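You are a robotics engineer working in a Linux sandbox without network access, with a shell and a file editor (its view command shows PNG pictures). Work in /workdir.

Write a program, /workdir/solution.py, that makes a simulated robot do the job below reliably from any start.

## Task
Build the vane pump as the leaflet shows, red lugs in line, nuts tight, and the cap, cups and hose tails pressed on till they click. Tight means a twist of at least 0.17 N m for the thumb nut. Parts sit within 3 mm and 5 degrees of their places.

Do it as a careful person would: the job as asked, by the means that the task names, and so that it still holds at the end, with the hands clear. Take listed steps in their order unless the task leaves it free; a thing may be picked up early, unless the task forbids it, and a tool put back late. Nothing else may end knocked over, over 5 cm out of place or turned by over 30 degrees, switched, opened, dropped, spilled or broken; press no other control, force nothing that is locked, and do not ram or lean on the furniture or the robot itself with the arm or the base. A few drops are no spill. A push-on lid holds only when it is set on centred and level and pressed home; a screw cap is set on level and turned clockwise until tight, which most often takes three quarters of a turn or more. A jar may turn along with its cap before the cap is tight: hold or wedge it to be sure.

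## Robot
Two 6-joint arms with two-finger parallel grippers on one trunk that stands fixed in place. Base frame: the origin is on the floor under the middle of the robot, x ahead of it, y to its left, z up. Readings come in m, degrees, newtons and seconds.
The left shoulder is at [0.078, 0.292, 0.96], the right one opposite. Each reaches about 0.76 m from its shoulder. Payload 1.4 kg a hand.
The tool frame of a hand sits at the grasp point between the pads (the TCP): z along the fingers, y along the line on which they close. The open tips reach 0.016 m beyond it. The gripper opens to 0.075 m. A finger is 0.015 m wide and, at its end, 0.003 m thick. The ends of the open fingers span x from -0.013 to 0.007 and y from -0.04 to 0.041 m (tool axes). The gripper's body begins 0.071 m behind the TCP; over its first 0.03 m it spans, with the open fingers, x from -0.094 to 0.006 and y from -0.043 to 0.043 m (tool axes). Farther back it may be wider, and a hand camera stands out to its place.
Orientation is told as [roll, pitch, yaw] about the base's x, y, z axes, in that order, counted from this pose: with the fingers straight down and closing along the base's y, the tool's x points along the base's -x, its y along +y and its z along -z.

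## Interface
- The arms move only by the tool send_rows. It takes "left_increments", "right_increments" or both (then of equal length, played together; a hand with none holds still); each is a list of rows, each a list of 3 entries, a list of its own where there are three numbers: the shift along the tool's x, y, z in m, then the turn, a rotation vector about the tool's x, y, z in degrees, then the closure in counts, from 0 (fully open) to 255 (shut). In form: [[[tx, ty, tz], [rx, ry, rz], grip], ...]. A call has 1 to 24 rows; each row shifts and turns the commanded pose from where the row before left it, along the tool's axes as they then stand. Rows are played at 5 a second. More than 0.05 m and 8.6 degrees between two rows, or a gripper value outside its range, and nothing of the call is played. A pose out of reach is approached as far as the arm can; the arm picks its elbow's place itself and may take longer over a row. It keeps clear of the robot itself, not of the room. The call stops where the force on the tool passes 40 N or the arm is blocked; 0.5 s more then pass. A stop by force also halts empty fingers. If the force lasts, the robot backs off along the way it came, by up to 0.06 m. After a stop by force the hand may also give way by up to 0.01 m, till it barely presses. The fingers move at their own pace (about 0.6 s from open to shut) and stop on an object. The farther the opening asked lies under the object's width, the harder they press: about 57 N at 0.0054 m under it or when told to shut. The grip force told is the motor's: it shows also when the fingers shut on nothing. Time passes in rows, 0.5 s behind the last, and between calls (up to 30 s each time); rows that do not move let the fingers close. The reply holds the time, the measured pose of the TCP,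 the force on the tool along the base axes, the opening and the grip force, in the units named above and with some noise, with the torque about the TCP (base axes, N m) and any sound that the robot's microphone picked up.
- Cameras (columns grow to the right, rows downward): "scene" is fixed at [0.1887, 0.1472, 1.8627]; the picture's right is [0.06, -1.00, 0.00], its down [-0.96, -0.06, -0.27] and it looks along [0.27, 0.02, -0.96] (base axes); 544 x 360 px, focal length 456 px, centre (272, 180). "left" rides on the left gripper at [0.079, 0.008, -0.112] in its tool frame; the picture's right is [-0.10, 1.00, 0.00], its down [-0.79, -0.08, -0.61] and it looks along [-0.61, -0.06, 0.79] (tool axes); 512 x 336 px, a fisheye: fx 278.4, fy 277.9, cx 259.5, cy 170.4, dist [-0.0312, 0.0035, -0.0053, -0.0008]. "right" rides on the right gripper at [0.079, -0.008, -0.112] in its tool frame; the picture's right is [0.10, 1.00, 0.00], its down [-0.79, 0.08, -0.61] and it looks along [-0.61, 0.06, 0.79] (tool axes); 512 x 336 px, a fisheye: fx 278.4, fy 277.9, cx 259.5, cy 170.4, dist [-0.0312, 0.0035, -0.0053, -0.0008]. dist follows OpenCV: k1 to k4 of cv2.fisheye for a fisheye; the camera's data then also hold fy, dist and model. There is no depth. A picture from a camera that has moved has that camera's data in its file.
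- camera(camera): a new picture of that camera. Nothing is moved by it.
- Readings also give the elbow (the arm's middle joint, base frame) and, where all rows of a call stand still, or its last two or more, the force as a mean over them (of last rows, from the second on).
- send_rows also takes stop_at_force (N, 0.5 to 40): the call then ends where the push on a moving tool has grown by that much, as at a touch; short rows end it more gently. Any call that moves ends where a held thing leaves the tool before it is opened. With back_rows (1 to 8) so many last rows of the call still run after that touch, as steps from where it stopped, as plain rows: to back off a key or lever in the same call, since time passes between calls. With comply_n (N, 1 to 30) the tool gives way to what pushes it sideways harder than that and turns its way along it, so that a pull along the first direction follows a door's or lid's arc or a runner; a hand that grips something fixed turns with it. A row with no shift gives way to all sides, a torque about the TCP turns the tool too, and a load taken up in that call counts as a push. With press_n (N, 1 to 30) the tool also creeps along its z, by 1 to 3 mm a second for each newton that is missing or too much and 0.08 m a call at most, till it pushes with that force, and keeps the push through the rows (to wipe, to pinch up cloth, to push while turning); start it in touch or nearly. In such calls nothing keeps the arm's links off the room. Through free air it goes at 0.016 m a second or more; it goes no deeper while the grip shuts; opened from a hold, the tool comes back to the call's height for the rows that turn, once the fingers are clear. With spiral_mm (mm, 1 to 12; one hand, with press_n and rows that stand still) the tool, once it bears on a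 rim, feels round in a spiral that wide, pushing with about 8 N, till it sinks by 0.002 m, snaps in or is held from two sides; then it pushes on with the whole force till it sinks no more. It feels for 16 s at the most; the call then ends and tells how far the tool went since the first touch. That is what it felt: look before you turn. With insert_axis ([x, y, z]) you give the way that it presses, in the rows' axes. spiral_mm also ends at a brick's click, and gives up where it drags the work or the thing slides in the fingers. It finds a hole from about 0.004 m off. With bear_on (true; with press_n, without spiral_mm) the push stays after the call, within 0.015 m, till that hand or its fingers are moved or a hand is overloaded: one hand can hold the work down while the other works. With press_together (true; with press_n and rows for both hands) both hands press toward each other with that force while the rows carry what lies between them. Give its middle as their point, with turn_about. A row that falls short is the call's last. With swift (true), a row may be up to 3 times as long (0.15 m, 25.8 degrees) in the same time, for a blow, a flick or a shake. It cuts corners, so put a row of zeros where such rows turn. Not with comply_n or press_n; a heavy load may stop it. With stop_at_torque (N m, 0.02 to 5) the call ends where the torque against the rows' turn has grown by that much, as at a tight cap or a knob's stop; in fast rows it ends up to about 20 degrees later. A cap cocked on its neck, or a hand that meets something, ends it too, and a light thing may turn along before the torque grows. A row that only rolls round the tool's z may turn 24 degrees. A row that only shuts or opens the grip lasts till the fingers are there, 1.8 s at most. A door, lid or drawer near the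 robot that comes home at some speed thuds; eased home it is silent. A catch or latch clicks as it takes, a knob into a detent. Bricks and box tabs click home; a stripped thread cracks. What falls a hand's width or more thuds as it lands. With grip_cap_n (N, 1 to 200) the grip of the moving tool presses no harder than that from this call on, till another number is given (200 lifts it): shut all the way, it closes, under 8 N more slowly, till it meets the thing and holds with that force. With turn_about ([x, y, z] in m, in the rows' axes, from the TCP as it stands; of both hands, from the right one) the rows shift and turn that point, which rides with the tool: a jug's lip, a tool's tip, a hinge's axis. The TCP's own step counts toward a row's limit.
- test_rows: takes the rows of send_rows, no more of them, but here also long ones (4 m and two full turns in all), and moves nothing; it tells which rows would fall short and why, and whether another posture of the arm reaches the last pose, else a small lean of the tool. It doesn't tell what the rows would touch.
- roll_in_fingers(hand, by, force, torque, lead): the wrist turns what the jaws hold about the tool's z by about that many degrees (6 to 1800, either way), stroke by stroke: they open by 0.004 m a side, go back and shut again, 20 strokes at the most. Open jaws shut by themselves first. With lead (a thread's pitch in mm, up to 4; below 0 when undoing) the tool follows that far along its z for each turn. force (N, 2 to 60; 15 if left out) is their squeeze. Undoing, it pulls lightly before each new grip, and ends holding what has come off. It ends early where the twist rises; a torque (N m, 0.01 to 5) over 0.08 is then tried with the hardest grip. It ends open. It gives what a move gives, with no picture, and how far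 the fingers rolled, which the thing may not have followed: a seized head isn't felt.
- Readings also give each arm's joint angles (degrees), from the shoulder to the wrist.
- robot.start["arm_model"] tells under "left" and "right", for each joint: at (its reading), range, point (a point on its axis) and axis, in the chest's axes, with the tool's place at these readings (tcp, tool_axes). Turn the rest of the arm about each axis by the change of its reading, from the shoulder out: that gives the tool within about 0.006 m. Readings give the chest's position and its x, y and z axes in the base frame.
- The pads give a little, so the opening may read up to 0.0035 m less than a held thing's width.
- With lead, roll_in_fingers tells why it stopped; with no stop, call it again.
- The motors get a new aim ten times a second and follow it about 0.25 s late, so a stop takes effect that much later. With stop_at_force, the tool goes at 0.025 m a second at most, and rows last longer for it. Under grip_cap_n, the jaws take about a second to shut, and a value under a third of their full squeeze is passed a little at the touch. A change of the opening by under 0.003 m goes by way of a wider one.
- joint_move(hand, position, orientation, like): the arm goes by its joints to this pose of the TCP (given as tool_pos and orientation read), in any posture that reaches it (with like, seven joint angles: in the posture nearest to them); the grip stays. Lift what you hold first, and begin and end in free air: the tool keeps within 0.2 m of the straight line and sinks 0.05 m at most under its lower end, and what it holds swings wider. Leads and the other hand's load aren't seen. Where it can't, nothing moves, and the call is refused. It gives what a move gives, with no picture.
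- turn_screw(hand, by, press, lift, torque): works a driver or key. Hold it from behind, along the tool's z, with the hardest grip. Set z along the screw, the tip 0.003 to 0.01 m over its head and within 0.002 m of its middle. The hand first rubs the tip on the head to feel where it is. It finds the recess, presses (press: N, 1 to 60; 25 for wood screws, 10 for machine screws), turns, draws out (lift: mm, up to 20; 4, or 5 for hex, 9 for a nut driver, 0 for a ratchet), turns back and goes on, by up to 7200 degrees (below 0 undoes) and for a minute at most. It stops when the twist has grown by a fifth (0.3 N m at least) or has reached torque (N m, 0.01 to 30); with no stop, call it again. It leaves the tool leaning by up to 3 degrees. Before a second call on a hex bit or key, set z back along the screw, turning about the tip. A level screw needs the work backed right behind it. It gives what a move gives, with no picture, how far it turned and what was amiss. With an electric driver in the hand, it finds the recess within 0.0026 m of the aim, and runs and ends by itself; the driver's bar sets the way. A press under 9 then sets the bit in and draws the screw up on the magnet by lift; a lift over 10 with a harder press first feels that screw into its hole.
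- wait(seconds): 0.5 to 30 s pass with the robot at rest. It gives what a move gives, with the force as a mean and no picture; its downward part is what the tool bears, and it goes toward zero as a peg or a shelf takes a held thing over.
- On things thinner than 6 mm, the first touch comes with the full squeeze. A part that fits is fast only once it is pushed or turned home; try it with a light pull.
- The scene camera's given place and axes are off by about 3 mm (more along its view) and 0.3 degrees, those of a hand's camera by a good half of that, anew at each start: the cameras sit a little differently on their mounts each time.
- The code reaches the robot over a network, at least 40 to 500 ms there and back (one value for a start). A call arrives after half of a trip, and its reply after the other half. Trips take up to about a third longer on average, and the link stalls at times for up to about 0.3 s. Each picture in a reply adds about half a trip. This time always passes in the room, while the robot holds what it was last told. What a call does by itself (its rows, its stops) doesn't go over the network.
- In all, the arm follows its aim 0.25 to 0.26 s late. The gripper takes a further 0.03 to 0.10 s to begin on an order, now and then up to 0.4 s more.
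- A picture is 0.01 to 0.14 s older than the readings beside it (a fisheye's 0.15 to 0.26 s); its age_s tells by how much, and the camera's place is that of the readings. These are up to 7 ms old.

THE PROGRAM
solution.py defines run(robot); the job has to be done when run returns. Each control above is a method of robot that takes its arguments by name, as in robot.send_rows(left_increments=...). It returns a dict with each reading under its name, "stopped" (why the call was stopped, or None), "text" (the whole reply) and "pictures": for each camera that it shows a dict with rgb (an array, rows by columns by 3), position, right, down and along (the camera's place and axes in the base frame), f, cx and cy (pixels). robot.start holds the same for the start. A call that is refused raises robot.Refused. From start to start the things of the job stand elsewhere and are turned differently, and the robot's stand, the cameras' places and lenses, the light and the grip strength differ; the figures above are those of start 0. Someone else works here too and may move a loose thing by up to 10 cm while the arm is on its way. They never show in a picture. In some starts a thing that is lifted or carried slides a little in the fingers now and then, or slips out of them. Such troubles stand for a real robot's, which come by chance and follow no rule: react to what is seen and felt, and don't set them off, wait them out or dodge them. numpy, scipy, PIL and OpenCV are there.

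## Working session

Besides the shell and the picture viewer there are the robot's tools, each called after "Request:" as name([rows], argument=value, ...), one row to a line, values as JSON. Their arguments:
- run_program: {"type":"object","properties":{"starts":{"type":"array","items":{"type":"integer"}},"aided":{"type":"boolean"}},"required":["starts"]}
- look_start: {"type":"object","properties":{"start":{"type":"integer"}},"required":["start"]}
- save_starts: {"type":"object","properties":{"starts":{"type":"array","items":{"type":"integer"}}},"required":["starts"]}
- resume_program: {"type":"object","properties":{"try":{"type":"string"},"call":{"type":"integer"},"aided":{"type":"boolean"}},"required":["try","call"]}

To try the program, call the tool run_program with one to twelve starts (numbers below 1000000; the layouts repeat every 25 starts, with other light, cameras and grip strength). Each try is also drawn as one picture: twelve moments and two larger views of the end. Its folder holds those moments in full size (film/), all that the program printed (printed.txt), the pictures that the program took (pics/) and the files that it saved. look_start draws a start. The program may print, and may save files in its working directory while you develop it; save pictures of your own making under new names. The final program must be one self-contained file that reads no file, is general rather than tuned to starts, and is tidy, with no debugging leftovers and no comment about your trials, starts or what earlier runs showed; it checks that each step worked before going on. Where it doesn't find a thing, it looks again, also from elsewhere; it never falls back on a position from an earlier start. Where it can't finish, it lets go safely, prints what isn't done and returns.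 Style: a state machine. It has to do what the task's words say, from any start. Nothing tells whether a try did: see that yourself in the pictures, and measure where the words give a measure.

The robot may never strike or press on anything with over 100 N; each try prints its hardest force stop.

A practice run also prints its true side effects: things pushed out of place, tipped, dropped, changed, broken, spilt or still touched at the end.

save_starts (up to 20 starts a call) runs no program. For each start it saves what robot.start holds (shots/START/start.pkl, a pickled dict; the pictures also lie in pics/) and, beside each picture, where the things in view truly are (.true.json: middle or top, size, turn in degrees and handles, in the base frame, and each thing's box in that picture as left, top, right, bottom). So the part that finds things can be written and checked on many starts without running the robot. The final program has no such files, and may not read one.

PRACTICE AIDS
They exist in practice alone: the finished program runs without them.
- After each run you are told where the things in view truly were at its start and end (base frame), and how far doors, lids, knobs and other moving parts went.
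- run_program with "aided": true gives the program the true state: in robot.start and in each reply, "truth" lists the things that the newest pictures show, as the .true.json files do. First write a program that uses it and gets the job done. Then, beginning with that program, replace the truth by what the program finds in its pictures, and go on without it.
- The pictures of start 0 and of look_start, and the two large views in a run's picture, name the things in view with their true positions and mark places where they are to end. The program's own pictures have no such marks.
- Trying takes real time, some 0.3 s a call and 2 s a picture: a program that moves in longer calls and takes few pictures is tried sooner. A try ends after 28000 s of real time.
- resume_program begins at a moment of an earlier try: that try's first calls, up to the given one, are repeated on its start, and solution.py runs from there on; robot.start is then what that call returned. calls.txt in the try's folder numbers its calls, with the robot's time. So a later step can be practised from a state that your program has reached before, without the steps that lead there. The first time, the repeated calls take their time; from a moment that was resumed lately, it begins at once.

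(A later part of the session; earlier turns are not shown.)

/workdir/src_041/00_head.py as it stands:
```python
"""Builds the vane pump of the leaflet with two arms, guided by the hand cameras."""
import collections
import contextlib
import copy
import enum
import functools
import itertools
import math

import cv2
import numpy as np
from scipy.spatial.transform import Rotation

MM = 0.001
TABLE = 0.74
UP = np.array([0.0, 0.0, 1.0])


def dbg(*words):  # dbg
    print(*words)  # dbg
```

```bash
cd /workdir; cat src/00_head.py src/20_arm.py src/35_seats.py src/90_dbg.py
```

```text
"""Builds the vane pump of the leaflet with two arms, guided by the hand cameras."""
import collections
import copy
import enum
import functools
import itertools
import math
import re

import cv2
import numpy as np
from scipy.spatial.transform import Rotation

MM = 0.001
TABLE = 0.74
UP = np.array([0.0, 0.0, 1.0])


def dbg(*words, **options):  # dbg
    print(*words, **options)  # dbg


# ---------------------------------------------------------------- the arm's geometry

SIGN = {"left": 1, "right": -1}
UPPER_ARM, FOREARM, WRIST, ELBOW_BEND = 0.264, 0.2523, 0.0738, 13.75
WRIST_TO_TCP = np.array([0.044, 0.0, 0.1665])
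FINGERS_DOWN = np.diag([-1.0, 1.0, -1.0])
LOWEST = np.array([-140.0, -80.0, 25.0, -86.0, 5.0, -115.0])
HIGHEST = np.array([140.0, 112.0, 168.0, 86.0, 175.0, 115.0])
COMMANDABLE = np.array([[-146.0, -86.0, 23.0, -87.5, 3.0, -117.5], [170.0, 116.0, 173.0, 87.5, 177.0, 117.5]])
STIFFNESS = np.array([80.0, 80.0, 80.0, 10.0, 10.0, 10.0])
CRUISE = TABLE + 0.18
TALLEST_PART = 45


def arm_axis(side):
    return np.array([0.06, 0.3 * SIGN[side], 0.96])


def tool_pose(side, q):
    """The TCP's pose for six joint angles."""
    s = SIGN[side]
    slopes = np.radians([q[1], q[1] + q[2] - ELBOW_BEND, q[1] + q[2] + q[3]])
    links = np.array([UPPER_ARM, FOREARM, WRIST])
    swivel = turn("z", -s * q[0])
    R = swivel @ turn("y", sum(q[1:4]) - 180) @ turn("x", s * (q[4] - 90)) @ turn("z", s * q[5]) @ FINGERS_DOWN
    wrist = swivel @ [0.02 + links @ np.sin(slopes), 0, links @ np.cos(slopes)]
    return pose(arm_axis(side) + wrist + R @ WRIST_TO_TCP, R)


def joint_angles(side, T):
    """Joint angles for one or many poses; out of reach, the elbow's angle lies just below its range."""
    s = SIGN[side]
    wrist = T[..., :3, 3] - T[..., :3, :3] @ WRIST_TO_TCP - arm_axis(side)
    swivel = np.arctan2(wrist[..., 1], wrist[..., 0])
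    R, c, n = T[..., :3, :3] @ FINGERS_DOWN, np.cos(swivel)[..., None], np.sin(swivel)[..., None]
    out, across = c * R[..., 0, :] + n * R[..., 1, :], c * R[..., 1, :] - n * R[..., 0, :]
    slope = np.arctan2(out[..., 2], R[..., 2, 2]) + math.pi
    r = np.hypot(wrist[..., 0], wrist[..., 1]) - 0.02 - WRIST * np.sin(slope)
    z = wrist[..., 2] - WRIST * np.cos(slope)
    elbow = np.arccos(np.clip((r * r + z * z - UPPER_ARM ** 2 - FOREARM ** 2) / (2 * UPPER_ARM * FOREARM), -1, 1))
    elbow = np.maximum(elbow, math.radians(LOWEST[2] - ELBOW_BEND - 3))
    shoulder = np.arctan2(r, z) - np.arctan2(FOREARM * np.sin(elbow), UPPER_ARM + FOREARM * np.cos(elbow))
    q = np.stack([-s * swivel, shoulder, elbow, slope - shoulder - elbow,
                  -s * np.arcsin(np.clip(across[..., 2], -1, 1)), s * np.arctan2(across[..., 0], across[..., 1])], -1)
    return np.degrees(q) + [0, 0, ELBOW_BEND, -ELBOW_BEND, 90, 0]


# What makes the tool lie off its reading: the joints' offsets (0-5) and sag (6-8) in degrees, the shift (9-11, mm)
# and tilt (12-13) of the arm's foot, and the errors in mm of the hand's length (14) and of the links (15-18).
USUAL_FLAWS = np.array([0, -0.2, -0.3, 0, 0, 0, 0.6, 0.8, 1.0, 3, 0, -1.5, 0, -0.55, -3, -1.3, -1.3, 0.5, 0])
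FLAW_SIZES = np.array([0.7, 0.5, 0.6, 3, 2, 2, 0.2, 0.3, 0.3, 3, 3, 3, 0.3, 0.35, 3, 2.5, 2.5, 2.5, 2.5])
WORKING_POSTURE = np.array([8.0, 9.0, 100.0, 71.0, 90.0, 8.0])


def foot_shift(side, flaws):
    """The readings are zeroed so that the joints' offsets hardly move the tool in a working posture."""
    offsets = flaws[:6] - USUAL_FLAWS[:6]
    return flaws[9:12] * MM + (tool_pose(side, WORKING_POSTURE) - tool_pose(side, WORKING_POSTURE + offsets))[:3, 3]


def flawed_pose(side, q, flaws):
    slopes = np.radians([q[1], q[1] + q[2] - ELBOW_BEND, q[1] + q[2] + q[3]])
    loads = np.cumsum((np.sin(slopes) * [0.8, 0.5, 0.27])[::-1])[::-1]
    T = tool_pose(side, q + flaws[:6] + np.r_[0, flaws[6:9] * loads, 0, 0])
    links = turn("z", -SIGN[side] * q[0]) @ [flaws[15:18] @ np.sin(slopes), flaws[18], flaws[15:18] @ np.cos(slopes)]
    T = shifted(T, foot_shift(side, flaws) + (links + T[:3, 2] * flaws[14]) * MM)
    return turned_about(T, turn("x", flaws[12]) @ turn("y", flaws[13]), arm_axis(side))


def strain_for(side, q, push):
    """How far the soft joints must be aimed beyond q for the tool to exert this torque and force."""
    T = tool_pose(side, q)
    rates = np.array([twist_between(T, tool_pose(side, q + step), T[:3, 3]) for step in 0.01 * np.eye(6)]) / 0.01
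    return np.degrees(rates @ (push * np.repeat([1, math.degrees(MM)], 3)) / STIFFNESS)


def downward(newtons):
    return np.multiply.outer(newtons, [0, 0, 0, 0, 0, -1.0])


def joint_room(q):
    """Degrees left to the nearest joint limit."""
    return np.minimum(q - LOWEST, HIGHEST - q).min(-1)


def hand_axes(yaw, lean):
    """Tool axes with level closing line, the fingers leaning toward the heading yaw."""
    return turn("z", yaw) @ turn("y", -lean) @ FINGERS_DOWN


def grip_for(width):
    return 255 * (1 - width / 75)


def nominal_mount(side):
    angles = [-37.77, 0, 90 + 5.6 * SIGN[side]]
    return pose([0.0788, 0.00782 * SIGN[side], -0.1132], Rotation.from_euler("xyz", angles, degrees=True).as_matrix())


# The finger's corners as the hand camera sees them, in mm: x, distance from the inner face, z.
FINGER_TIP, FINGER_KINK, FINGER_SHOULDER = (7.53, 1.7, 11.27), (7.9, 6.2, -15.4), (8.08, 21.41, -52.13)
FINGER_BACK = (-6.43, 0, 16.38), (-45.76, 0, -42.97)


def finger_end(x):
    """How far the fingers reach beyond the TCP at this x, in mm; their slanted ends lie level at a lean of 20 degrees."""
    return 14.05 - 0.367 * x


def finger_points(corners, sign, width):
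    return (np.array(corners, float) + [0, width / 2, 0]) * [1, sign, 1]


def finger_outline(width):
    """Edges of both fingers that stand out against the bench."""
    shape = Shape(2.5)
    for sign in (1, -1):
        tip, kink, shoulder, a, b = finger_points([FINGER_TIP, FINGER_KINK, FINGER_SHOULDER, *FINGER_BACK], sign, width)
        for start, end, inward in ((tip, kink, -sign), (kink, shoulder, -sign), (a, b, sign)):
            shape.line(start + 0.1 * (end - start), start + 0.9 * (end - start), dark=(0, inward, 0))
        shape.line(tip - [0, 0.8 * sign, 0], tip - [0, 0.2 * sign, 0], 2.0, (0, 0, -1))
    return shape


def gripper_outlines(side, width):
    """Convex pieces of the gripper that cover part of its camera's picture, in mm."""
    for sign in (1, -1):
        yield finger_points([FINGER_TIP, FINGER_KINK, (8, 0, 11), (8, 0, -15), FINGER_BACK[0], (-27, 0, -15)], sign, width)
        yield finger_points([FINGER_KINK, FINGER_SHOULDER, (8, 0, -15), (-27, 0, -15), (6, 24, -64), (6, 0, -66),
                             (-62, 0, -66), (-30, 24, -70)], sign, width)
    for y in range(-42, 42, 14):
        yield np.array([(x, y + step, z) for x in (6, -90) for step in (0, 14) for z in (-74.5, -110)])
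    for y in (-20, -1, 18):
        yield np.array([(x, (width / 2 - y - step) * SIGN[side], z)
                        for x in (6, -8) for step in (0, 19) for z in (-64, -76)])


# ---------------------------------------------------------------- one arm

class Interrupted(Exception):
    """A move was stopped by an unexpected touch or by the loss of what the hand held."""


class Arm:
    """Moves one arm by its true poses and takes its pictures."""

    LAG = np.array([0.17, 0.6, 0.38, 0.22, 0.24, 0.2])
    SLIGHT = np.array([0.06, 0.15, 0.15, 0.2, 0.2, 0.3])
    USUAL_SAG = np.array([0, 0, -0.2, 0, 0, 0])

    def __init__(self, robot, side):
        self.robot, self.side = robot, side
        self.errors = USUAL_FLAWS
        self.mount = self.first_mount = nominal_mount(side)
        self.grip, self.wood = 0, np.zeros(3, np.float32)
        self.sag = self.strain = self.USUAL_SAG
        self.weight, self.load_point, self.clicked, self.touched = 0.0, np.zeros(3), False, False
        self.note(robot.start)
        self.aim = self.reading

    def note(self, reply):
        self.reply, self.stopped = reply, reply["stopped"]
        R = Rotation.from_euler("xyz", reply[self.side + "_orientation"], degrees=True).as_matrix()
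        self.reading = pose(reply[self.side + "_tool_pos"], R @ FINGERS_DOWN)
        self.force = np.array(reply.get(self.side + "_mean force", reply[self.side + "_wrist_force"]))
        self.torque = np.array(reply[self.side + "_wrist_torque"])
        self.width = reply[self.side + "_gripper_width"] / MM
        self.squeeze = reply[self.side + "_grasp_force"]
        self.listen(reply)

    def listen(self, reply):
        for sound in re.findall("snap|click|pop", " ".join(re.findall("(?m)^heard.*", reply["text"]))):
            self.clicked = sound != "pop"
        return reply

    def true_pose(self, reading, errors=None):
        q = joint_angles(self.side, reading)
        return flawed_pose(self.side, q, self.errors if errors is None else errors)

    @property
    def pose(self):
        return self.true_pose(self.reading)

    @property
    def joints(self):
        return joint_angles(self.side, self.reading)

    def rough_joints(self, T):
        """About what the joints must read for the tool to lie truly at one or many poses."""
        moved = shifted(T, -foot_shift(self.side, self.errors) - T[..., :3, 2] * self.errors[14] * MM)
        return joint_angles(self.side, moved) - self.errors[:6] - [0, 0.3, 0.6, 0, 0, 0]

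    def joints_for(self, T):
        wanted = q = self.rough_joints(T)
        for _ in range(2):
            q = q + wanted - self.rough_joints(flawed_pose(self.side, q, self.errors))
        return q

    def picture(self):
        picture = Picture(self.listen(self.robot.camera(camera=self.side))["pictures"][self.side])
        picture.reading = picture.eye @ inverse(nominal_mount(self.side))
        picture.arm = self
        self.place(picture)
        for piece in gripper_outlines(self.side, self.width):
            picture.hide(carry(picture.tool, piece * MM), 3)
        return picture

    def place(self, picture):
        picture.tool = self.true_pose(picture.reading)
        picture.eye, picture.wood = picture.tool @ self.mount, self.wood

    def find_mount(self, data):
        """Fits the camera's place on the hand to the open fingers in its picture."""
        picture, shape = Picture(data), finger_outline(self.width)
        picture.eye = self.mount
        loose = spread([0.15] * 3, [0.9, 0.9, 2.2], self.mount[:3, :3])
        start = best_shifts(picture, shape, np.eye(4), 8)[0][1]
        fit = Fit(picture, shape, np.eye(4), loose, self.mount[:3, 3], start, reach=8)
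        fit = Fit(picture, shape, np.eye(4), loose, self.mount[:3, 3], fit.pose, reach=4)
        if fit.support > 0.6:
            self.mount = self.first_mount = inverse(fit.pose) @ self.mount
        return fit

    def play(self, aims, grip=None, **options):
        """Sends the commanded pose through these poses; ends early at a stop."""
        self.grip = self.grip if grip is None else int(np.clip(round(grip), 0, 255))
        steps, last = [], self.aim
        for aim in aims:
            twist = twist_between(last, aim, last[:3, 3])
            count = max(1, math.ceil(max(np.linalg.norm(twist[:3]) / 8.4, np.linalg.norm(twist[3:]) / 49)))
            steps += [twisted(last, twist * (k + 1) / count, last[:3, 3]) for k in range(count)]
            last = aim
        for first in range(0, len(steps), 24):
            chain = [self.aim] + steps[first:first + 24]
            moves = [inverse(a) @ b for a, b in zip(chain, chain[1:])]
            rows = [[m[:3, 3].round(7).tolist(), np.degrees(to_rotvec(m[:3, :3])).round(5).tolist(), self.grip]
                    for m in moves]
            self.note(self.robot.send_rows(**{self.side + "_increments": rows}, **options))
            self.aim = chain[-1]
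            if self.stopped or "out of reach" in self.reply["text"]:
                dbg("   !!", [line[:150] for line in self.reply["text"].splitlines() if not line.startswith(("left", "right", "chest", "time"))])
                self.anchor(self.aim_for(self.joints, np.zeros(6)))
                return False
        return True

    def anchor(self, aim=None):
        """Sets the commanded pose outright, for it is lost at a stop and creeps while the hand works in touch."""
        self.aim, stopped = self.aim if aim is None else aim, self.stopped
        angles = Rotation.from_matrix(self.aim[:3, :3] @ FINGERS_DOWN).as_euler("xyz", degrees=True)
        try:
            self.note(self.robot.joint_move(hand=self.side, position=self.aim[:3, 3].tolist(), orientation=angles.tolist(),
                                            like=list(self.reply[self.side + "_joint angles"])))
        except self.robot.Refused:
            dbg("   !! anchor refused")
            if aim is not None:
                self.aim = self.reading
        self.stopped = stopped

    def aim_for(self, q, push, lead=0.0):
        """The pose to command for the joints to read q while the tool bears its load and exerts this push."""
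        T = tool_pose(self.side, q)
        push = push + np.r_[np.cross(T[:3, :3] @ self.load_point, UP), UP] * self.weight
        self.strain = self.sag + (strain_for(self.side, q, push) if push.any() else 0)
        return tool_pose(self.side, np.clip(q + lead + self.strain, *COMMANDABLE))

    def reach(self, path, rest=3, grip=None, pushes=None, grip_first=False, **options):
        """Follows joint angles as they shall read, leading each joint by its friction.

        In touch with something, pushes gives the torque and force that the tool shall exert, in all rows or each."""
        held, aims, free = self.joints, [self.aim] * grip_first, pushes is None
        lead = np.clip(joint_angles(self.side, self.aim) - self.strain - held, -self.LAG, self.LAG)
        for q, push in zip(path, np.broadcast_to(np.zeros(6) if free else pushes, (len(path), 6))):
            moving = np.abs(q - held) > self.SLIGHT
            lead, held = np.where(moving, np.sign(q - held) * self.LAG, lead), np.where(moving, q, held)
            aims.append(self.aim_for(q, push, lead))
        done = self.play(aims + aims[-1:] * rest, grip, **options)
        self.touched |= not free
        if free and self.stopped:
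            raise Interrupted(self.stopped)
        if done and free and rest >= 2:
            self.sag = np.clip(self.sag + (path[-1] - self.joints) * [0, 0.3, 0.3, 0.3, 0.2, 0], -2, 2)
        return done

    def line(self, T, pace=20.0):
        """Joint angles along the straight way to T, pace mm a row at the most."""
        start = self.pose
        twist = twist_between(start, T, start[:3, 3])
        count = max(1, math.ceil(max(np.linalg.norm(twist[:3]) * 3, np.linalg.norm(twist[3:])) / pace))
        return [self.joints_for(twisted(start, twist * (k + 1) / count, start[:3, 3])) for k in range(count)]

    def move(self, T, pace=20.0, **options):
        return self.reach(self.line(T, pace), **options)

    def miss(self, T):
        """How far the tool lies from T, in mm."""
        return (self.pose - T)[:3, 3] / MM

    def settle(self, T, tolerance, tries=3):
        """Goes straight to T and corrects until the tool lies within so many mm of it."""
        beyond = np.zeros(3)
        for _ in range(tries):
            self.move(shifted(T, beyond), 10, rest=2)
            dbg("     settle", self.miss(T))
            if np.linalg.norm(self.miss(T)) < tolerance:
                return True
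            beyond -= 0.3 * np.clip(self.miss(T), -4, 4) * MM
        return False

    def rise(self, height, **options):
        """Goes up by so many mm, as straight as the joints allow."""
        start, z = self.joints, self.reading[2, 3]
        return self.reach([self.raised(start, z + h * MM) for h in np.linspace(0, height, math.ceil(height / 10) + 1)[1:]],
                          **options)

    def ease(self):
        """Takes all strain off the joints, so that the tool stays where it is."""
        return self.play([self.aim_for(self.joints, np.zeros(6))])

    def open_to(self, width, **options):
        return self.play([self.aim], grip_for(width), **options)

    def raised(self, q, height):
        """The posture with the TCP at least this high, as nearly over its place as the joints allow."""
        T = tool_pose(self.side, q)
        if T[2, 3] >= height:
            return q
        return np.clip(joint_angles(self.side, shifted(T, UP * (height - T[2, 3]))), LOWEST, HIGHEST)

    def climb(self, q, height):
        z = tool_pose(self.side, q)[2, 3]
        return [self.raised(q, h) for h in np.linspace(z, height, math.ceil(max(height - z, 0) / 0.02) + 1)]

    def travel(self, T, relief=None, load=np.zeros((0, 3)), **options):
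        """Goes up, across and down to T, high enough for the hand and the points of its load to clear the relief."""
        if self.touched:
            self.touched = False
            self.anchor()
        start, end = self.joints, self.joints_for(T)
        count = math.ceil(max(np.abs(end - start).max() / 6, math.dist(self.pose[:3, 3], T[:3, 3]) / 0.035, 1))
        across, heights = np.linspace(start, end, count + 1), np.full(count + 1, CRUISE)
        if relief:
            poses = np.array([flawed_pose(self.side, q, self.errors) for q in np.linspace(start, end, 4 * count + 1)])
            points = np.r_[hand_points(self.side, round(max(self.width, options.get("opening", 0)))), load]
            lowest = (poses[:, 2, :3] @ points.T).min(1) + poses[:, 2, 3]
            depths = np.maximum(relief.depths(poses, points)[-1], (TABLE - lowest) / MM + TALLEST_PART)
            needed = np.pad(poses[:, 2, 3] + (depths + 15) * MM + self.reading[2, 3] - self.pose[2, 3], 4, "edge")
            needed = np.array([needed[4 * k:4 * k + 9].max() for k in range(count + 1)])
            heights = np.minimum(np.maximum.accumulate(needed), np.maximum.accumulate(needed[::-1])[::-1])
        self.sag = self.sag + (self.USUAL_SAG - self.sag) * min(count / 12, 0.6)
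        ascent = self.climb(start, heights[0])[1:]
        if "opening" in options:
            if ascent:
                self.reach(ascent, 0)
            ascent, options["grip"] = [], grip_for(options.pop("opening"))
        path = [self.raised(q, height) for q, height in zip(across[1:-1], heights[1:])]
        return self.reach(ascent + path + self.climb(end, heights[-1])[::-1], **options)

    def park(self, relief=None):
        place = pose([0.27, 0.37 * SIGN[self.side], 1.0], hand_axes(10 * SIGN[self.side], 10))
        if np.linalg.norm(self.miss(place)) > 30:
            self.travel(place, relief, rest=0, opening=0)


# ---------------------------------------------------------------- the steps of the leaflet

class Seat:
    """A part's place on the pump and the way into it.

    On its way down the part has to find an opening at each of the heights in mouths; a peg goes into a hole, any
    other part over a post. It lands short mm beside the opening, tilted about a pivot with one of the headings in lows
    as its lowest side, is drawn on with drag times its downward push, and may be wiggled about the upright by twist
    degrees. Where the fingers cannot follow, it glides the last drop mm. Then it lies loose, or a thread or a click
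    holds it."""

    def __init__(self, kind, place, mouths, tilt, short, drop, peg=False, hold=None, twist=0, pivots=None, lows=None,
                 drag=0.7):
        self.kind, self.place, self.tilt, self.short, self.drop, self.drag = kind, place, tilt, short, drop, drag
        self.mouths = [mouth - place[2, 3] / MM for mouth in mouths]
        self.peg, self.hold, self.twist, self.pivots, self.lows = peg, hold, twist, pivots or [place[:2, 3] / MM], lows


LID = HOUSING + 30
ROTOR_SEAT = Seat(ROTOR, at(SHAFT_X, 0, HOUSING), [SHAFT_TOP], 6, 4, 12, twist=5)
SEATS = [
    *(Seat(DOWEL, at(*hole, 39.4), [HOUSING], 8, 4, 6, peg=True) for hole in DOWELS),
    ROTOR_SEAT,
    Seat(RING, at(0, 0, HOUSING), [STUD_TOP], 6, 3, 20, twist=3, pivots=STUDS, lows=[0, 120, 240]),
    *(Seat(VANE, at(SHAFT_X, 0, HOUSING, a) @ at(19.8, 0, 0), [LID], 8, 3, 18, peg=True, twist=2, lows=[a + 125, a - 125])
      for a in (0, 90, 180, 270)),
    Seat(PLATE, at(0, 0, LID), [SHAFT_TOP], 5, 3, 5, twist=3, pivots=[(SHAFT_X, 0)]),
    *(Seat(NUT, at(*stud, LID + 8), [STUD_TOP], 8, 2.5, 5, hold="thread") for stud in STUDS),
    Seat(BEARING, at(SHAFT_X, 0, LID + 15), [SHAFT_TOP], 6, 4, 6),
    Seat(CAP, at(SHAFT_X, 0, LID + 8), [LID + 19.7], 6, 4, 0, hold="click"),
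    *(Seat(FILTER, at(POST_X, y, POST_SEAT + 1.7), [POST_TOP], 8, 3.5, 8, drag=1.0) for y in (WING, -WING)),
    *(Seat(CUP, at(POST_X, y, 23.4), [POST_SEAT + 27.2, POST_SEAT], 4, 2, 0, hold="click") for y in (WING, -WING)),
    Seat(BLUE_TAIL, at(PORT_X, WING, 5.4), [DECK], 8, 4.5, 0, peg=True, hold="click"),
    Seat(RED_TAIL, at(PORT_X, -WING, 5.4), [DECK], 8, 4.5, 0, peg=True, hold="click"),
]


import sys, time, pickle, traceback
np.set_printoptions(linewidth=250, suppress=True, precision=1)
cv2.setNumThreads(1)
SHOTS = []
import resource
def dbg_cpu(): return "cpu %.0f rss %d" % (time.process_time(), resource.getrusage(0).ru_maxrss >> 10)
def dbg_shot(p, items, tag):
    im = cv2.resize(p.rgb, None, fx=2, fy=2, interpolation=cv2.INTER_CUBIC)
    for sh, T in items:
        for u in p.project(carry(T, visible_edges(p, sh, T)[0])): cv2.circle(im, (int((u[0]+.5)*32), int((u[1]+.5)*32)), 9, (0, 255, 0), -1, cv2.LINE_AA, 4)
    cv2.putText(im, '%d %s' % (len(SHOTS), tag), (280, 30), 0, 0.8, (255, 255, 0), 2); cv2.imwrite('s%03d.jpg' % len(SHOTS), im[..., ::-1])
    d = {k: v for k, v in p.__dict__.items() if k not in ('arm', 'tones', 'rgb', 'free')}; d['free'] = np.packbits(p.free); d['png'] = cv2.imencode('.png', p.rgb)[1]
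    pickle.dump(dict(pic=d, tag=tag, poses=[T for _, T in items], side=p.arm.side, width=p.arm.width, truth=JOB[0].robot.truth, fitted=len(JOB[0].bench.fitted) if JOB[0].bench else -1, pump=JOB[0].bench and JOB[0].bench.pump), open('s%03d.pkl' % len(SHOTS), 'wb'))
    print('     shot', len(SHOTS), tag); SHOTS.append(tag)
def dbg_truth(job):
    kind = job.seat.kind; P = job.bench.pump @ job.seat.place; c = carry(P, kind.middle); L = [t for t in job.robot.truth if t['name'] == kind.name]
    if not L: return ''
    t = min(L, key=lambda t: math.dist(t['centre'], c))
    return 'TRUTH %s foot %.0f tilt %s yaw %s' % ((np.array(t['centre']) - c) / MM, (t['foot_top_z'][0] - TABLE) / MM, t['tilt'], t['yaw'])
def dbg_search(job, before):
    now = job.bench.things; f = lambda t: '%s(%d,%d,%d)r%d/%.2f' % (t.kind.name, *((t.middle - [0, 0, TABLE]) * 1e3), t.rest, t.score)
    same = lambda a, b: a.kind is b.kind and math.dist(a.middle, b.middle) < .012 and a.rest == b.rest
    print('   SEARCH', len(now), 'of', 20 - len(job.bench.fitted), 'gone', [f(a) for a in before if not any(same(a, b) for b in now)], 'new', [f(a) for a in now if not any(same(a, b) for b in before)])
    print('   truth', [(t['name'], np.round(np.array(t['centre']) * 1e3).tolist(), t['tilt']) for t in job.robot.seen if t['name'] == job.seat.kind.name][-8:])
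class Tap:
    def __init__(s, robot): s.r = robot; s.start = robot.start; s.Refused = robot.Refused; s.truth = []; s.seen = []; s.n = 0; s.f = open('trace.txt', 'w', buffering=1)
    def __getattr__(s, n):
        def f(**k):
            x = getattr(s.r, n)(**k); s.n += 1
            s.f.write('%d %s %s\n%s\n' % (s.n, n, {a: (len(b) if 'incr' in a else b) for a, b in k.items()}, '' if n == 'camera' else x['text']))
            for l in x['text'].splitlines():
                if l.startswith('heard'): print('   >>', l)
            if x.get('truth'): s.truth = x['truth']; s.seen = [t for t in s.seen if not any(t['name'] == u['name'] and math.dist(t['centre'], u['centre']) < .002 for u in s.truth)][-60:] + s.truth
            return x
        return f
JOB = []
def run(robot):
    out = sys.stdout; sys.stdout = open('log.txt', 'w', buffering=1); t = time.time()
    try:
        JOB.append(Job(Tap(robot))); JOB[0].run()
    except Exception:
        traceback.print_exc(file=sys.stdout); print(traceback.format_exc().splitlines()[-1], file=out)
    print('real %.0f' % (time.time() - t)); sys.stdout = out; print('fitted', JOB[0].bench and len(JOB[0].bench.fitted), 'calls', JOB[0].robot.n, 'real %.0f' % (time.time() - t))
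```

```bash
cd /workdir; cat src/30_parts.py src/50_plan.py
```

```text
# ---------------------------------------------------------------- the pump and its parts, in mm

DECK, HOUSING, BOLT_CIRCLE, SHAFT_X, WING = 17.4, 51.2, 41.5, -3.5, 88.0
PORT_X, POST_X, POST_SEAT, POST_TOP, STUD_TOP, SHAFT_TOP = -37.5, 14.5, 29.5, 52.0, 98.4, 105.4
STUDS = [flat(a)[:2] * BOLT_CIRCLE for a in (0, 120, 240)]
DOWELS = [flat(a)[:2] * BOLT_CIRCLE for a in (60, -60)]
LUG = rectangle(-55.7, -49.5, -5.8, 5.8)


def at(x, y, z, yaw=0.0):
    return pose(np.array([x, y, z]) * MM, turn("z", yaw))


def base_shape():
    shape = Shape(2.5).prism(rectangle(-65.4, 58.2, -114.8, 114.8), 0, DECK, 0, 0, 0)
    for z in (0, DECK):
        for a, b in (((-65.4, -104), (-65.4, 104)), ((58.2, -104), (58.2, 104)),
                     ((-56, 114.8), (48, 114.8)), ((-56, -114.8), (48, -114.8))):
            shape.line((*a, z), (*b, z))
    shape.cylinder(0, 0, 52, DECK, HOUSING, side=0).prism(rectangle(-55.5, -51.5, -5.8, 5.8), DECK, 50.2)
    for y in (WING, -WING):
        shape.circle(PORT_X, y, 5.1, DECK, dark=1).outline(rectangle(-62.5, -50, y - 13.1, y + 13.1), DECK)
        shape.cylinder(POST_X, y, 19.9, DECK, 23.4, side=0).cylinder(POST_X, y, 13.6, 23.4, POST_SEAT, side=0)
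        shape.cylinder(POST_X, y, 3.75, POST_SEAT, POST_TOP, foot=0)
    for hole in DOWELS:
        shape.circle(*hole, 3.9, HOUSING, dark=1)
    for stud in STUDS:
        shape.cylinder(*stud, 2.85, HOUSING, STUD_TOP, foot=0)
    shape.prism(rectangle(SHAFT_X - 5.3, SHAFT_X + 5.3, -5.3, 5.3), HOUSING, 78.2)
    return shape.cylinder(SHAFT_X, 0, 4.9, 78.2, SHAFT_TOP, foot=0)


def lathe(steps, upper_bore=0.0, lower_bore=0.0):
    """Each step is a radius between two heights, and the bevel of its upper edge where it has one."""
    shape = Shape(1.5)
    for r, z0, z1, bevel in ((*step, 0)[:4] for step in steps):
        shape.cylinder(0, 0, r, z0, z1 - bevel, 0.3 if bevel else 1)
        if bevel:
            shape.cylinder(0, 0, r - bevel, z1 - bevel, z1, 0.8, 0, 0)
    for bore, z in ((upper_bore, steps[-1][2] - 0.01), (lower_bore, 0.01)):
        if bore:
            shape.circle(0, 0, bore, z, dark=1)
    return shape


def tube(inner, outer, z0, z1):
    return Shape().cylinder(0, 0, outer, z0, z1, bore=(0, 0, inner))


def rotor_shape():
    shape = Shape(2).cylinder(0, 0, 28.5, 0, 30).outline(rectangle(-5.6, 5.6, -5.6, 5.6), 30, dark=1)
    for R in (turn("z", a) for a in range(0, 360, 90)):
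        shape.line(R @ [11.1, -2.8, 30], R @ [11.1, 2.8, 30], 1, R[:, 0])
        for sign in (1, -1):
            shape.line(R @ [11.1, 2.8 * sign, 30], R @ [28, 2.8 * sign, 30], 1, -sign * R[:, 1])
    return shape


def ring_shape():
    shape = Shape(2.5).cylinder(0, 0, 50, 0, 30, bore=(0, 0, 33)).circle(0, 0, 33, 30).circle(0, 0, 33, 0, 0.5)
    for holes, r in ((STUDS, 3.4), (DOWELS, 4.4)):
        for hole in holes:
            shape.circle(*hole, r, 30, dark=1)
    return shape.prism(LUG, 0, 29.3)


def plate_shape():
    shape = Shape(2.5).cylinder(0, 0, 50, 0, 8).cylinder(SHAFT_X, 0, 18.6, 8, 19.7).circle(SHAFT_X, 0, 15.7, 19.7)
    for hole in STUDS:
        shape.circle(*hole, 3.2, 8, dark=1)
    return shape.prism(LUG, 0, 7.3)


BASE = base_shape()


# Each paint spans two hues (bluer, greener and brighter than the wood), give or take some blueness.
PAINTS = {"wood": ((0.03, 0.0, 0.35), (-0.12, 0.01, -0.7), 0.12), "steel": ((0.48, -0.04, 0.7), (0.36, -0.03, -0.1), 0.11),
          "iron": ((0.53, -0.04, -0.4), (0.25, -0.02, -1.2), 0.12), "black": ((0.46, -0.04, -0.5), (0.2, -0.02, -1.7), 0.14),
          "felt": ((0.28, 0.0, 0.55), (0.26, 0.0, 0.2), 0.055), "brass": ((-0.3, 0.2, 0.5), (-0.9, 0.3, -0.7), 0.18),
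          "orange": ((-0.75, 0.2, 0.25), (-1.1, 0.3, -0.5), 0.12), "blue": ((0.9, -0.14, -0.4), (1.3, -0.17, -0.8), 0.2),
          "red": ((-0.4, -0.33, -0.45), (-0.75, -0.38, -1.1), 0.2), "seal": ((-0.1, -0.13, -0.1), (-0.4, -0.2, -0.5), 0.12)}


def paint_share(hues, paint):
    """For each of these hues, how likely it is to be this paint rather than wood or something else."""
    def likelihood(lit, shaded, leeway):
        scale = np.float32([1 / leeway, 16, 4])
        span, away = (np.float32(shaded) - np.float32(lit)) * scale, (hues - np.float32(lit)) * scale
        away -= np.clip(away @ span / (span @ span), 0, 1)[..., None] * span
        return np.exp(-0.5 * np.einsum("...i,...i", away, away))

    own = likelihood(*PAINTS[paint])
    return own / (own + 0.1 + (0 if paint == "wood" else likelihood(*PAINTS["wood"])))


# Where a part is gripped: on the middle of the pads, or, to draw it near from afar, at their very ends.
PAD, *TIPS = np.array([[-1.0, 0.0, 7.0], [-1.0, 0.0, 10.5], [-2.5, 0.0, 13.5], [-4.5, 0.0, 15.5]]) * MM


class Kind:
    """A sort of part.

    A grip is a point between the pads, the fingers' heading and the width there.
    marks pairs paints with the shapes that bear them; the first is the one to look for.
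    push gives the height at which the fingertips can bear on it, if that is not its top, and their opening."""

    def __init__(self, name, shape, marks, grips, period=0, flips=False, tumbles=True, weight=0.3, push=(None, 0)):
        self.name, self.shape, self.period, self.weight = name, shape, period, weight
        self.flips, self.tumbles = flips, tumbles
        marks = [(paint, region or shape) for paint, region in marks]
        self.paint, self.painted = marks[0]
        self.squeeze = 35.0 if weight < 1 else 55.0
        self.points = np.concatenate(list(shape.pieces()))
        self.height, self.radius = self.points[:, 2].max(), np.hypot(*self.points[:, :2].T).max()
        self.middle, self.shoulder, self.spread_to_push = UP * self.height / 2, push[0] or self.height / MM, push[1]
        over = pose(UP * self.height, turn("y", 180))
        turns = [pose(R=turn("z", a)) for a in range(0, 360, period or 15)]
        self.symmetries = np.array(turns + [over @ T for T in turns if flips])
        self.rests = [np.eye(4)] + [over] * (tumbles and not flips)
        if tumbles:
            centre = next(marks[0][1].pieces())[:, 2].mean()
            self.rests.append(pose([0, centre, self.points[:, 1].max()], turn("x", 90)))
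        self.skins = [[(paint, region.upper_side(rest)) for paint, region in marks] for rest in self.rests]
        slants = [(0, lean, PAD) for lean in (range(-170, 181, 10) if tumbles else range(-30, 41, 10))]
        slants += itertools.product((-5, 0, 5) if grips[0][2] > 2 * self.radius / MM / 3 else (0,), np.arange(45, 58, 2.5), [PAD])
        slants += itertools.product([0], (52, 54, 56, 57, 58, 59, 60, 61), TIPS)
        self.grasps = np.array([pose(np.array(point) * MM, hand_axes(yaw + aside, lean)) @ pose(-pad)
                                for point, yaw, _ in grips for aside, lean, pad in slants])
        self.widths = np.repeat([width for _, _, width in grips], len(slants))
        self.shallow = np.tile([pad is not PAD for _, _, pad in slants], len(grips))


def round_kind(name, shape, mark, grips, **options):
    return Kind(name, shape, [mark], [((0, 0, height), 0, width) for height, width in grips], **options)


DOWEL = round_kind("dowel pin", lathe([(3.9, 0, 28)]), ("steel", None), [(23, 7.8)], flips=True)
NUT = round_kind("thumb nut", lathe([(5.9, 0, 12.2), (10.8, 12.2, 23.6)], 3.1, 3.1), ("brass", tube(3, 11, 12.2, 24)),
                 [(19, 22), (3, 11.8)])
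FILTER = round_kind("felt filter", lathe([(10.9, 0, 25.5)], 4.4, 4.4), ("felt", tube(4.4, 11, 0, 26)), [(20, 22)],
                    flips=True, push=(None, 10))
CAP = round_kind("bearing cap", lathe([(22.4, 0, 22, 1.4), (11, 22, 35, 1.4)], 0, 19), ("black", None), [(32, 22)])
CUP = round_kind("filter cup", lathe([(17.4, 0, 41, 2.5)], 0, 14), ("orange", None), [(30, 35)], push=(None, 6))
BLUE_TAIL, RED_TAIL = (round_kind(colour + " hose tail", lathe([(4.8, 0, 12), (9.8, 12, 26, 1.2), (4.1, 26, 43)], 2.6, 2.6),
                                  (colour, tube(4.4, 10, 12, 26)), [(25, 20)], push=(26, 11)) for colour in ("blue", "red"))
BEARING = round_kind("ball bearing", lathe([(15, 0, 8.3)], 5.1).circle(0, 0, 12.3, 8.3).circle(0, 0, 7.75, 8.3),
                     ("seal", tube(7.4, 12.6, 0, 8.6)), [(9, 30)], tumbles=False, push=(None, 16))
VANE = Kind("carbon vane", Shape(1.5).prism(rectangle(-8.4, 8.4, -2.4, 2.4), 0, 29), [("black", None)],
            [((x, 0, 25), 0, 4.8) for x in (0, -4, 4)] + [((0, 0, 25), 90, 16.8)], 180, flips=True)
ROTOR = Kind("slotted rotor", rotor_shape(), [("iron", tube(8, 28.5, 0, 30))],
             [((0, 0, 23), yaw, 57) for yaw in range(0, 90, 15)], 90, tumbles=False, weight=4.7, push=(None, 30))
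RING = Kind("cylinder ring", ring_shape(), [("steel", tube(33, 50, 0, 30)), ("red", Shape().prism(LUG, 20, 29.3))],
            [((*flat(a)[:2] * BOLT_CIRCLE, 22), a + side, 17) for a in range(0, 360, 15) if abs(a - 180) > 15
             for side in (90, -90)], 360, tumbles=False, weight=3.5, push=(None, 73))
PLATE = Kind("end plate", plate_shape(), [("steel", tube(8, 50, 0, 8)), ("red", Shape().prism(LUG, 0, 7.3))],
             [((SHAFT_X, 0, 17), yaw, 37.2) for yaw in range(0, 360, 15)], 360, tumbles=False, weight=1.8,
             push=(None, 31))


class Stand:
    """A wooden block that holds parts ready in its sockets."""

    TOP = 17

    def __init__(self, width, length, sockets, holes=(), pegs=()):
        self.shape = Shape(2.5).prism(rectangle(-width / 2, width / 2, -length / 2, length / 2), 0, self.TOP)
        self.half, self.sockets = np.array([width, length]) / 2 * MM, sockets
        for x, y, r in holes:
            self.shape.circle(x, y, r, self.TOP, 2.0, dark=1)
            self.sockets += [(kind, at(x, y, 4.5)) for kind in (DOWEL, BLUE_TAIL, RED_TAIL)]
        for peg in pegs:
            self.shape.cylinder(*peg, 2.4, self.TOP, 27, 0, 0, 0)


HOLDER = Stand(36, 135.4, [(VANE, at(0, y, 8)) for y in (-48, -16, 16, 48)])
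RACK = Stand(83.6, 196, [], [(22, 78, 4.4), (22, 34, 4.4), (22, -18, 5.1), (22, -70, 5.1)], [(-22, 70), (-22, 14), (-22, -42)])


# ---------------------------------------------------------------- room for the hand

class Relief:
    """Heights over the bench on a millimetre grid, widened sideways by each of four margins."""

    MARGINS, CORNER, SIZE = (1, 3, 7, 14), np.array([0.0, -0.8, TABLE]), (1050, 1700)

    def __init__(self, solids, clutter):
        self.layers = np.zeros((len(self.MARGINS), *self.SIZE), np.uint8)
        pieces = [(carry(T, piece) - self.CORNER) / MM for shape, T in solids for piece in shape.pieces()]
        for piece in sorted(pieces, key=lambda piece: piece[:, 2].max()):
            hull = cv2.convexHull(np.round(piece[:, [1, 0]] * 8).astype(np.int32))
            top = int(np.clip(round(piece[:, 2].max()), 0, 255))
            for layer, margin in zip(self.layers, self.MARGINS):
                cv2.fillConvexPoly(layer, hull, top, shift=3)
                cv2.polylines(layer, [hull], True, top, 2 * margin, shift=3)
        onto = np.c_[np.eye(2) * CELL, (BENCH[0, 0] - self.CORNER)[1::-1]] / MM
        for layer, margin in zip(self.layers, self.MARGINS):
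            wide = cv2.dilate(clutter, np.ones((2 * round(margin * MM / CELL) + 1,) * 2))
            np.maximum(layer, cv2.warpAffine(wide, onto, self.SIZE[::-1], borderMode=cv2.BORDER_REPLICATE), out=layer)

    def depths(self, poses, points):
        """For each margin and pose, how many mm the deepest of these points lies under the relief."""
        R, offset = np.float32(poses[:, :3, :3]), np.float32((poses[:, :3, 3:] - self.CORNER[:, None]) / MM)
        x, y, z = np.moveaxis(R @ np.float32(points.T / MM) + offset, 1, 0)
        cells = (np.clip(x + 0.5, 0, self.SIZE[0] - 1).astype(np.int32) * self.SIZE[1]
                 + np.clip(y + 0.5, 0, self.SIZE[1] - 1).astype(np.int32))
        return np.array([(layer.ravel()[cells] - z).max(1) for layer in self.layers])


def box_points(xs, ys, zs, spacing):
    axes = [np.linspace(a, b, math.ceil((b - a) / spacing) + 1) for a, b in (xs, ys, zs)]
    grid = np.stack(np.meshgrid(*axes), -1).reshape(-1, 3)
    return grid[((grid == grid.min(0)) | (grid == grid.max(0))).any(1)]


@functools.lru_cache(maxsize=None)
def hand_points(side, opening):
    """Points on the outside of the hand, in the tool's frame."""
    finger = [(x, y, finger_end(x)) for x in (-6.4, -2, 3, 7.5) for y in (0, 3)]
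    for z in (*range(10, -30, -5), *range(-32, -70, -8)):
        back, thickness = -6.4 + 0.675 * (z - 16.4), np.interp(z, [-62, -50, -12, 12], [26, 23.5, 7.7, 3])
        finger += list(box_points((back, 8), (0, thickness), (z, z), 6 if z > -30 else 9))
    parts = [finger_points(finger, sign, opening) for sign in (1, -1)]
    parts += [box_points((-94, 8), (-46, 46), (-112, -68), 13), box_points((-86, 0), (-42, 42), (-205, -125), 21),
              carry(nominal_mount(side), box_points((-17, 17), (-12, 12), (-25, 1), 9) * MM) / MM,
              box_points((16, 56), (-15, 15), (-130, -112), 15)]
    return np.concatenate(parts) * MM


def tool_costs(arm, relief, tools, openings, most_lift=0.0, lift_cost=0.0, rise=40):
    """How awkward each of these tool poses is, and by how many mm it must be raised to be clear."""
    costs, lifts = np.full(len(tools), np.inf), np.zeros(len(tools))
    level = np.flatnonzero((np.abs(tools[:, 2, 1]) < 0.2) & (tools[:, 2, 2] < -0.4))
    q, high = arm.rough_joints(tools[level]), arm.rough_joints(shifted(tools[level], UP * rise * MM))
    room, bend = np.minimum(joint_room(q), joint_room(high)), np.minimum(q, high)[:, 2] - LOWEST[2]
    lean = np.degrees(np.arctan2(-tools[level, 2, 0], -tools[level, 2, 2]))
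    across = np.maximum(-SIGN[arm.side] * tools[level, 1, 3] - 0.05, 0) / 0.1
    strain = (((lean - 15) / 30) ** 2 + ((q[:, 4] - 90) / 45) ** 2 + (q[:, 5] / 110) ** 2 + across ** 2
              + np.maximum(1 - room / 15, 0) ** 2 * 2 + np.maximum(1 - bend / 35, 0) ** 2 * 2)
    openings = np.broadcast_to(openings, len(tools))[level]
    for opening in np.unique(openings):
        chosen = (openings == opening) & (room > 0)
        needs = np.maximum(relief.depths(tools[level[chosen]], hand_points(arm.side, opening)) + 1, 0)
        options = np.where(needs <= most_lift, needs * lift_cost + [[5], [2], [0.6], [0]], np.inf)
        costs[level[chosen]] = strain[chosen] + options.min(0)
        lifts[level[chosen]] = np.take_along_axis(needs, options.argmin(0)[None], 0)[0]
    return costs, lifts


# ---------------------------------------------------------------- what is where

PLATFORM = Shape().prism(rectangle(0, 178, -800, 800), 0, 140), pose(UP * TABLE)


class Bench:
    """The pump as far as it is built, the loose parts, and all else on the bench."""

    def __init__(self, calibration, pictures):
        self.calibration, self.fitted, self.things, self.stands = calibration, [], [], []
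        self.pump_shape, overview = base_shape(), Overview(pictures, self.pump_solids())
        self.find_stands(overview)
        self.bare = overview.bare | covered(self.solids(), 10)
        self.top = ~widened(~widened(self.bare, 60), 57)
        self.find_things(overview, self.top)
        self.bare = (self.bare | covered(self.solids(), 25)) & self.top
        self.clutter = self.clutter_heights()

    def clutter_heights(self):
        """Whatever hides the wood may rise as a leaflet leans, or as a wall where no wood lies before it."""
        hidden = cv2.morphologyEx(np.uint8(~self.bare), cv2.MORPH_OPEN, np.ones((5, 5))) > 0
        rows = np.arange(len(hidden))[:, None]
        last_wood = np.maximum.accumulate(np.where(hidden, -1, rows))
        heights = np.where(hidden & (last_wood >= 0), 20 + 1.43 * (rows - last_wood) * CELL / MM, 0)
        return np.uint8(np.minimum(np.where(hidden.mean(0) > 0.95, 255, heights), 255))

    @property
    def pump(self):
        return self.calibration.pump

    def pump_solids(self, pump=None):
        pump = self.pump if pump is None else pump
        return [(BASE, pump)] + [(seat.kind.shape, pump @ seat.place) for seat in self.fitted]

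    def solids(self, *but):
        return (self.pump_solids() + [(stand.shape, T) for stand, T in self.stands]
                + [thing.solid for thing in self.things if thing not in but])

    def relief(self, *but):
        return Relief(self.solids(*but) + [PLATFORM], self.clutter)

    def things_of(self, kind):
        return [thing for thing in self.things if thing.kind is kind]

    def fit(self, seat):
        self.fitted.append(seat)
        self.pump_shape.add(seat.kind.shape, seat.place)

    def find_stands(self, overview):
        self.stands = [(stand, T) for stand in (HOLDER, RACK) if (T := overview.stand(stand)) is not None]

    def find_things(self, overview, where):
        kinds, self.things = [seat.kind for seat in SEATS[len(self.fitted):]], []
        self.things = overview.things(kinds, self.stands, self.solids(), where & ~covered([(BASE, self.pump)], 2), self.pump[:3, 3])

    def renew(self, pictures):
        """Finds all loose things anew, away from what else has lain on the bench from the start."""
        overview = Overview(pictures, self.pump_solids())
        self.find_stands(overview)
        self.find_things(overview, self.top & (self.clutter == 0))

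    def spots(self, kind):
        """Free places at which a part can be set down."""
        free = self.bare & ~covered(self.solids(), 0)
        room = cv2.distanceTransform(np.pad(np.uint8(free), 1), cv2.DIST_L2, 3)[1:-1, 1:-1] * CELL - kind.radius
        score = np.minimum(room, 0.06) - 0.05 * np.linalg.norm(BENCH[..., :2] - [0.38, 0], axis=-1)
        spots = []
        while len(spots) < 8 and (score := np.where(room > 0.03, score, -1)).max() > -1:
            spots.append(np.float64(BENCH[np.unravel_index(score.argmax(), score.shape)]))
            room[np.linalg.norm(BENCH - spots[-1], axis=-1) < 0.08] = 0
        return spots


# ---------------------------------------------------------------- choosing grasps

def opening_for(width, gap):
    return np.minimum(np.round(width + 2 * gap), 75)


class Holds:
    """For each grasp of a part at pose T, the cost of the best of its like poses, that pose and the hand's lift."""

    def __init__(self, arm, relief, kind, T, grasps, openings, *limits, turning=False):
        like = T @ kind.symmetries
        found = tool_costs(arm, relief, (like[:, None] @ grasps).reshape(-1, 4, 4), np.tile(openings, len(like)), *limits)
        costs, lifts = (values.reshape(len(like), -1) for values in found)
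        if turning:
            costs = np.max([np.roll(costs, steps, 0) for steps in range(5)], 0)
        best, each = costs.argmin(0), np.arange(len(grasps))
        self.costs, self.poses, self.lifts = costs[best, each], like[best], lifts[best, each]


class Pick:
    """How to take a part: the arm, the tool's pose, the width gripped and the opening before.

    A makeshift grip only serves to set the part down elsewhere."""

    def __init__(self, thing, arm, tool, width, opening, makeshift):
        self.thing, self.arm, self.tool, self.width, self.opening = thing, arm, tool, width, opening
        self.makeshift = makeshift

    def follow(self, T):
        """The part has been seen at this pose."""
        self.tool, self.thing.pose = T @ inverse(self.thing.pose) @ self.tool, T


Goal = collections.namedtuple("Goal", "pose lift is_seat")


class Route:
    """The easiest way of a part to its seat, if need be by setting it down and taking it anew."""

    EASY, REGRASP = 8.0, 4.0

    def __init__(self, arms, bench, seat):
        self.arms, self.bench, self.seat, self.kind, self.relief = arms, bench, seat, seat.kind, bench.relief()
        self.direct = np.array([self.at_seat(arm, self.kind.grasps, self.kind.widths).costs for arm in arms])
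        self.makeshift = self.kind.shallow | (self.kind.widths < self.kind.widths[0])
        self.direct[:, self.makeshift] = np.inf

    def at_seat(self, arm, grasps, widths):
        return Holds(arm, self.relief, self.kind, self.bench.pump @ self.seat.place, grasps, opening_for(widths, 2.5),
                     self.seat.drop, 0.1, self.seat.mouths[0] + 20, turning=self.seat.hold == "thread")

    def at_rest(self, arm, relief, T, gap):
        most_lift = 4.0 if T[2, 2] ** 2 > 0.5 else 7.5
        holds = Holds(arm, relief, self.kind, T, self.kind.grasps, opening_for(self.kind.widths, gap), most_lift, 0.5, 30)
        holds.costs += 3 * self.kind.shallow
        return holds

    def stops(self):
        """Poses in which the part can be set down, the costs from there on, and with them those of each grasp."""
        poses = [pose(spot, turn("z", yaw)) @ rest for spot in self.bench.spots(self.kind) for rest in self.kind.rests
                 for yaw in range(0, self.kind.period or (1 if rest[2, 2] ** 2 > 0.5 else 360), 45)]
        costs = np.array([[self.at_rest(arm, self.relief, T, 9).costs for arm in self.arms] for T in poses])
        costs, onward = costs.reshape(-1, *self.direct.shape), self.direct
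        for _ in range(3):
            values = (costs + onward).min((1, 2)) + self.REGRASP
            onward = np.minimum(self.direct, (costs + values[:, None, None]).min(0, initial=np.inf))
        return poses, values, onward

    def start(self, things, *absent):
        """The best pick of one of these parts, were some others absent; or None."""
        picks = []
        for thing in things:
            relief = self.bench.relief(thing, *absent)
            picks += [(thing, k, gap, self.at_rest(arm, relief, thing.pose, gap), extra)
                      for k, arm in enumerate(self.arms) for gap, extra in ((9, 0), (4, 1.5))]
        if not picks:
            return None
        totals = np.array([holds.costs + extra + self.direct[k] for _, k, _, holds, extra in picks])
        if totals.min() > self.EASY:
            totals = np.array([holds.costs + extra + self.stops[2][k] for _, k, _, holds, extra in picks])
        best, g = np.unravel_index(totals.argmin(), totals.shape)
        thing, k, gap, holds, _ = picks[best]
        self.note = (totals.min(), holds.costs[g], self.direct[k][g], holds.lifts[g])  # dbg
        if np.isinf(totals.min()):
            return None
        tool, width = shifted(holds.poses[g] @ self.kind.grasps[g], UP * holds.lifts[g] * MM), self.kind.widths[g]
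        return Pick(thing, self.arms[k], tool, width, opening_for(width, gap), self.makeshift[g])

    def destination(self, load, reluctance):
        """The goal for a held part, or None; reluctance is a cost for going straight to the seat."""
        arm, grasps, widths = load.arm, inverse(load.place)[None], np.array([load.width])
        seat = self.at_seat(arm, grasps, widths)
        options = [(seat.costs[0] + reluctance, seat)]
        for T, value in zip(*self.stops[:2]) if options[0][0] > self.EASY else ():
            holds = Holds(arm, self.relief, self.kind, T, grasps, opening_for(widths, 4), 1.5)
            options.append((holds.costs[0] + min(value, 80), holds))
        cost, holds = min(options, key=lambda option: option[0])
        self.note = cost, seat.costs[0]  # dbg
        return None if np.isinf(cost) else Goal(holds.poses[0], holds.lifts[0], holds is seat)
```

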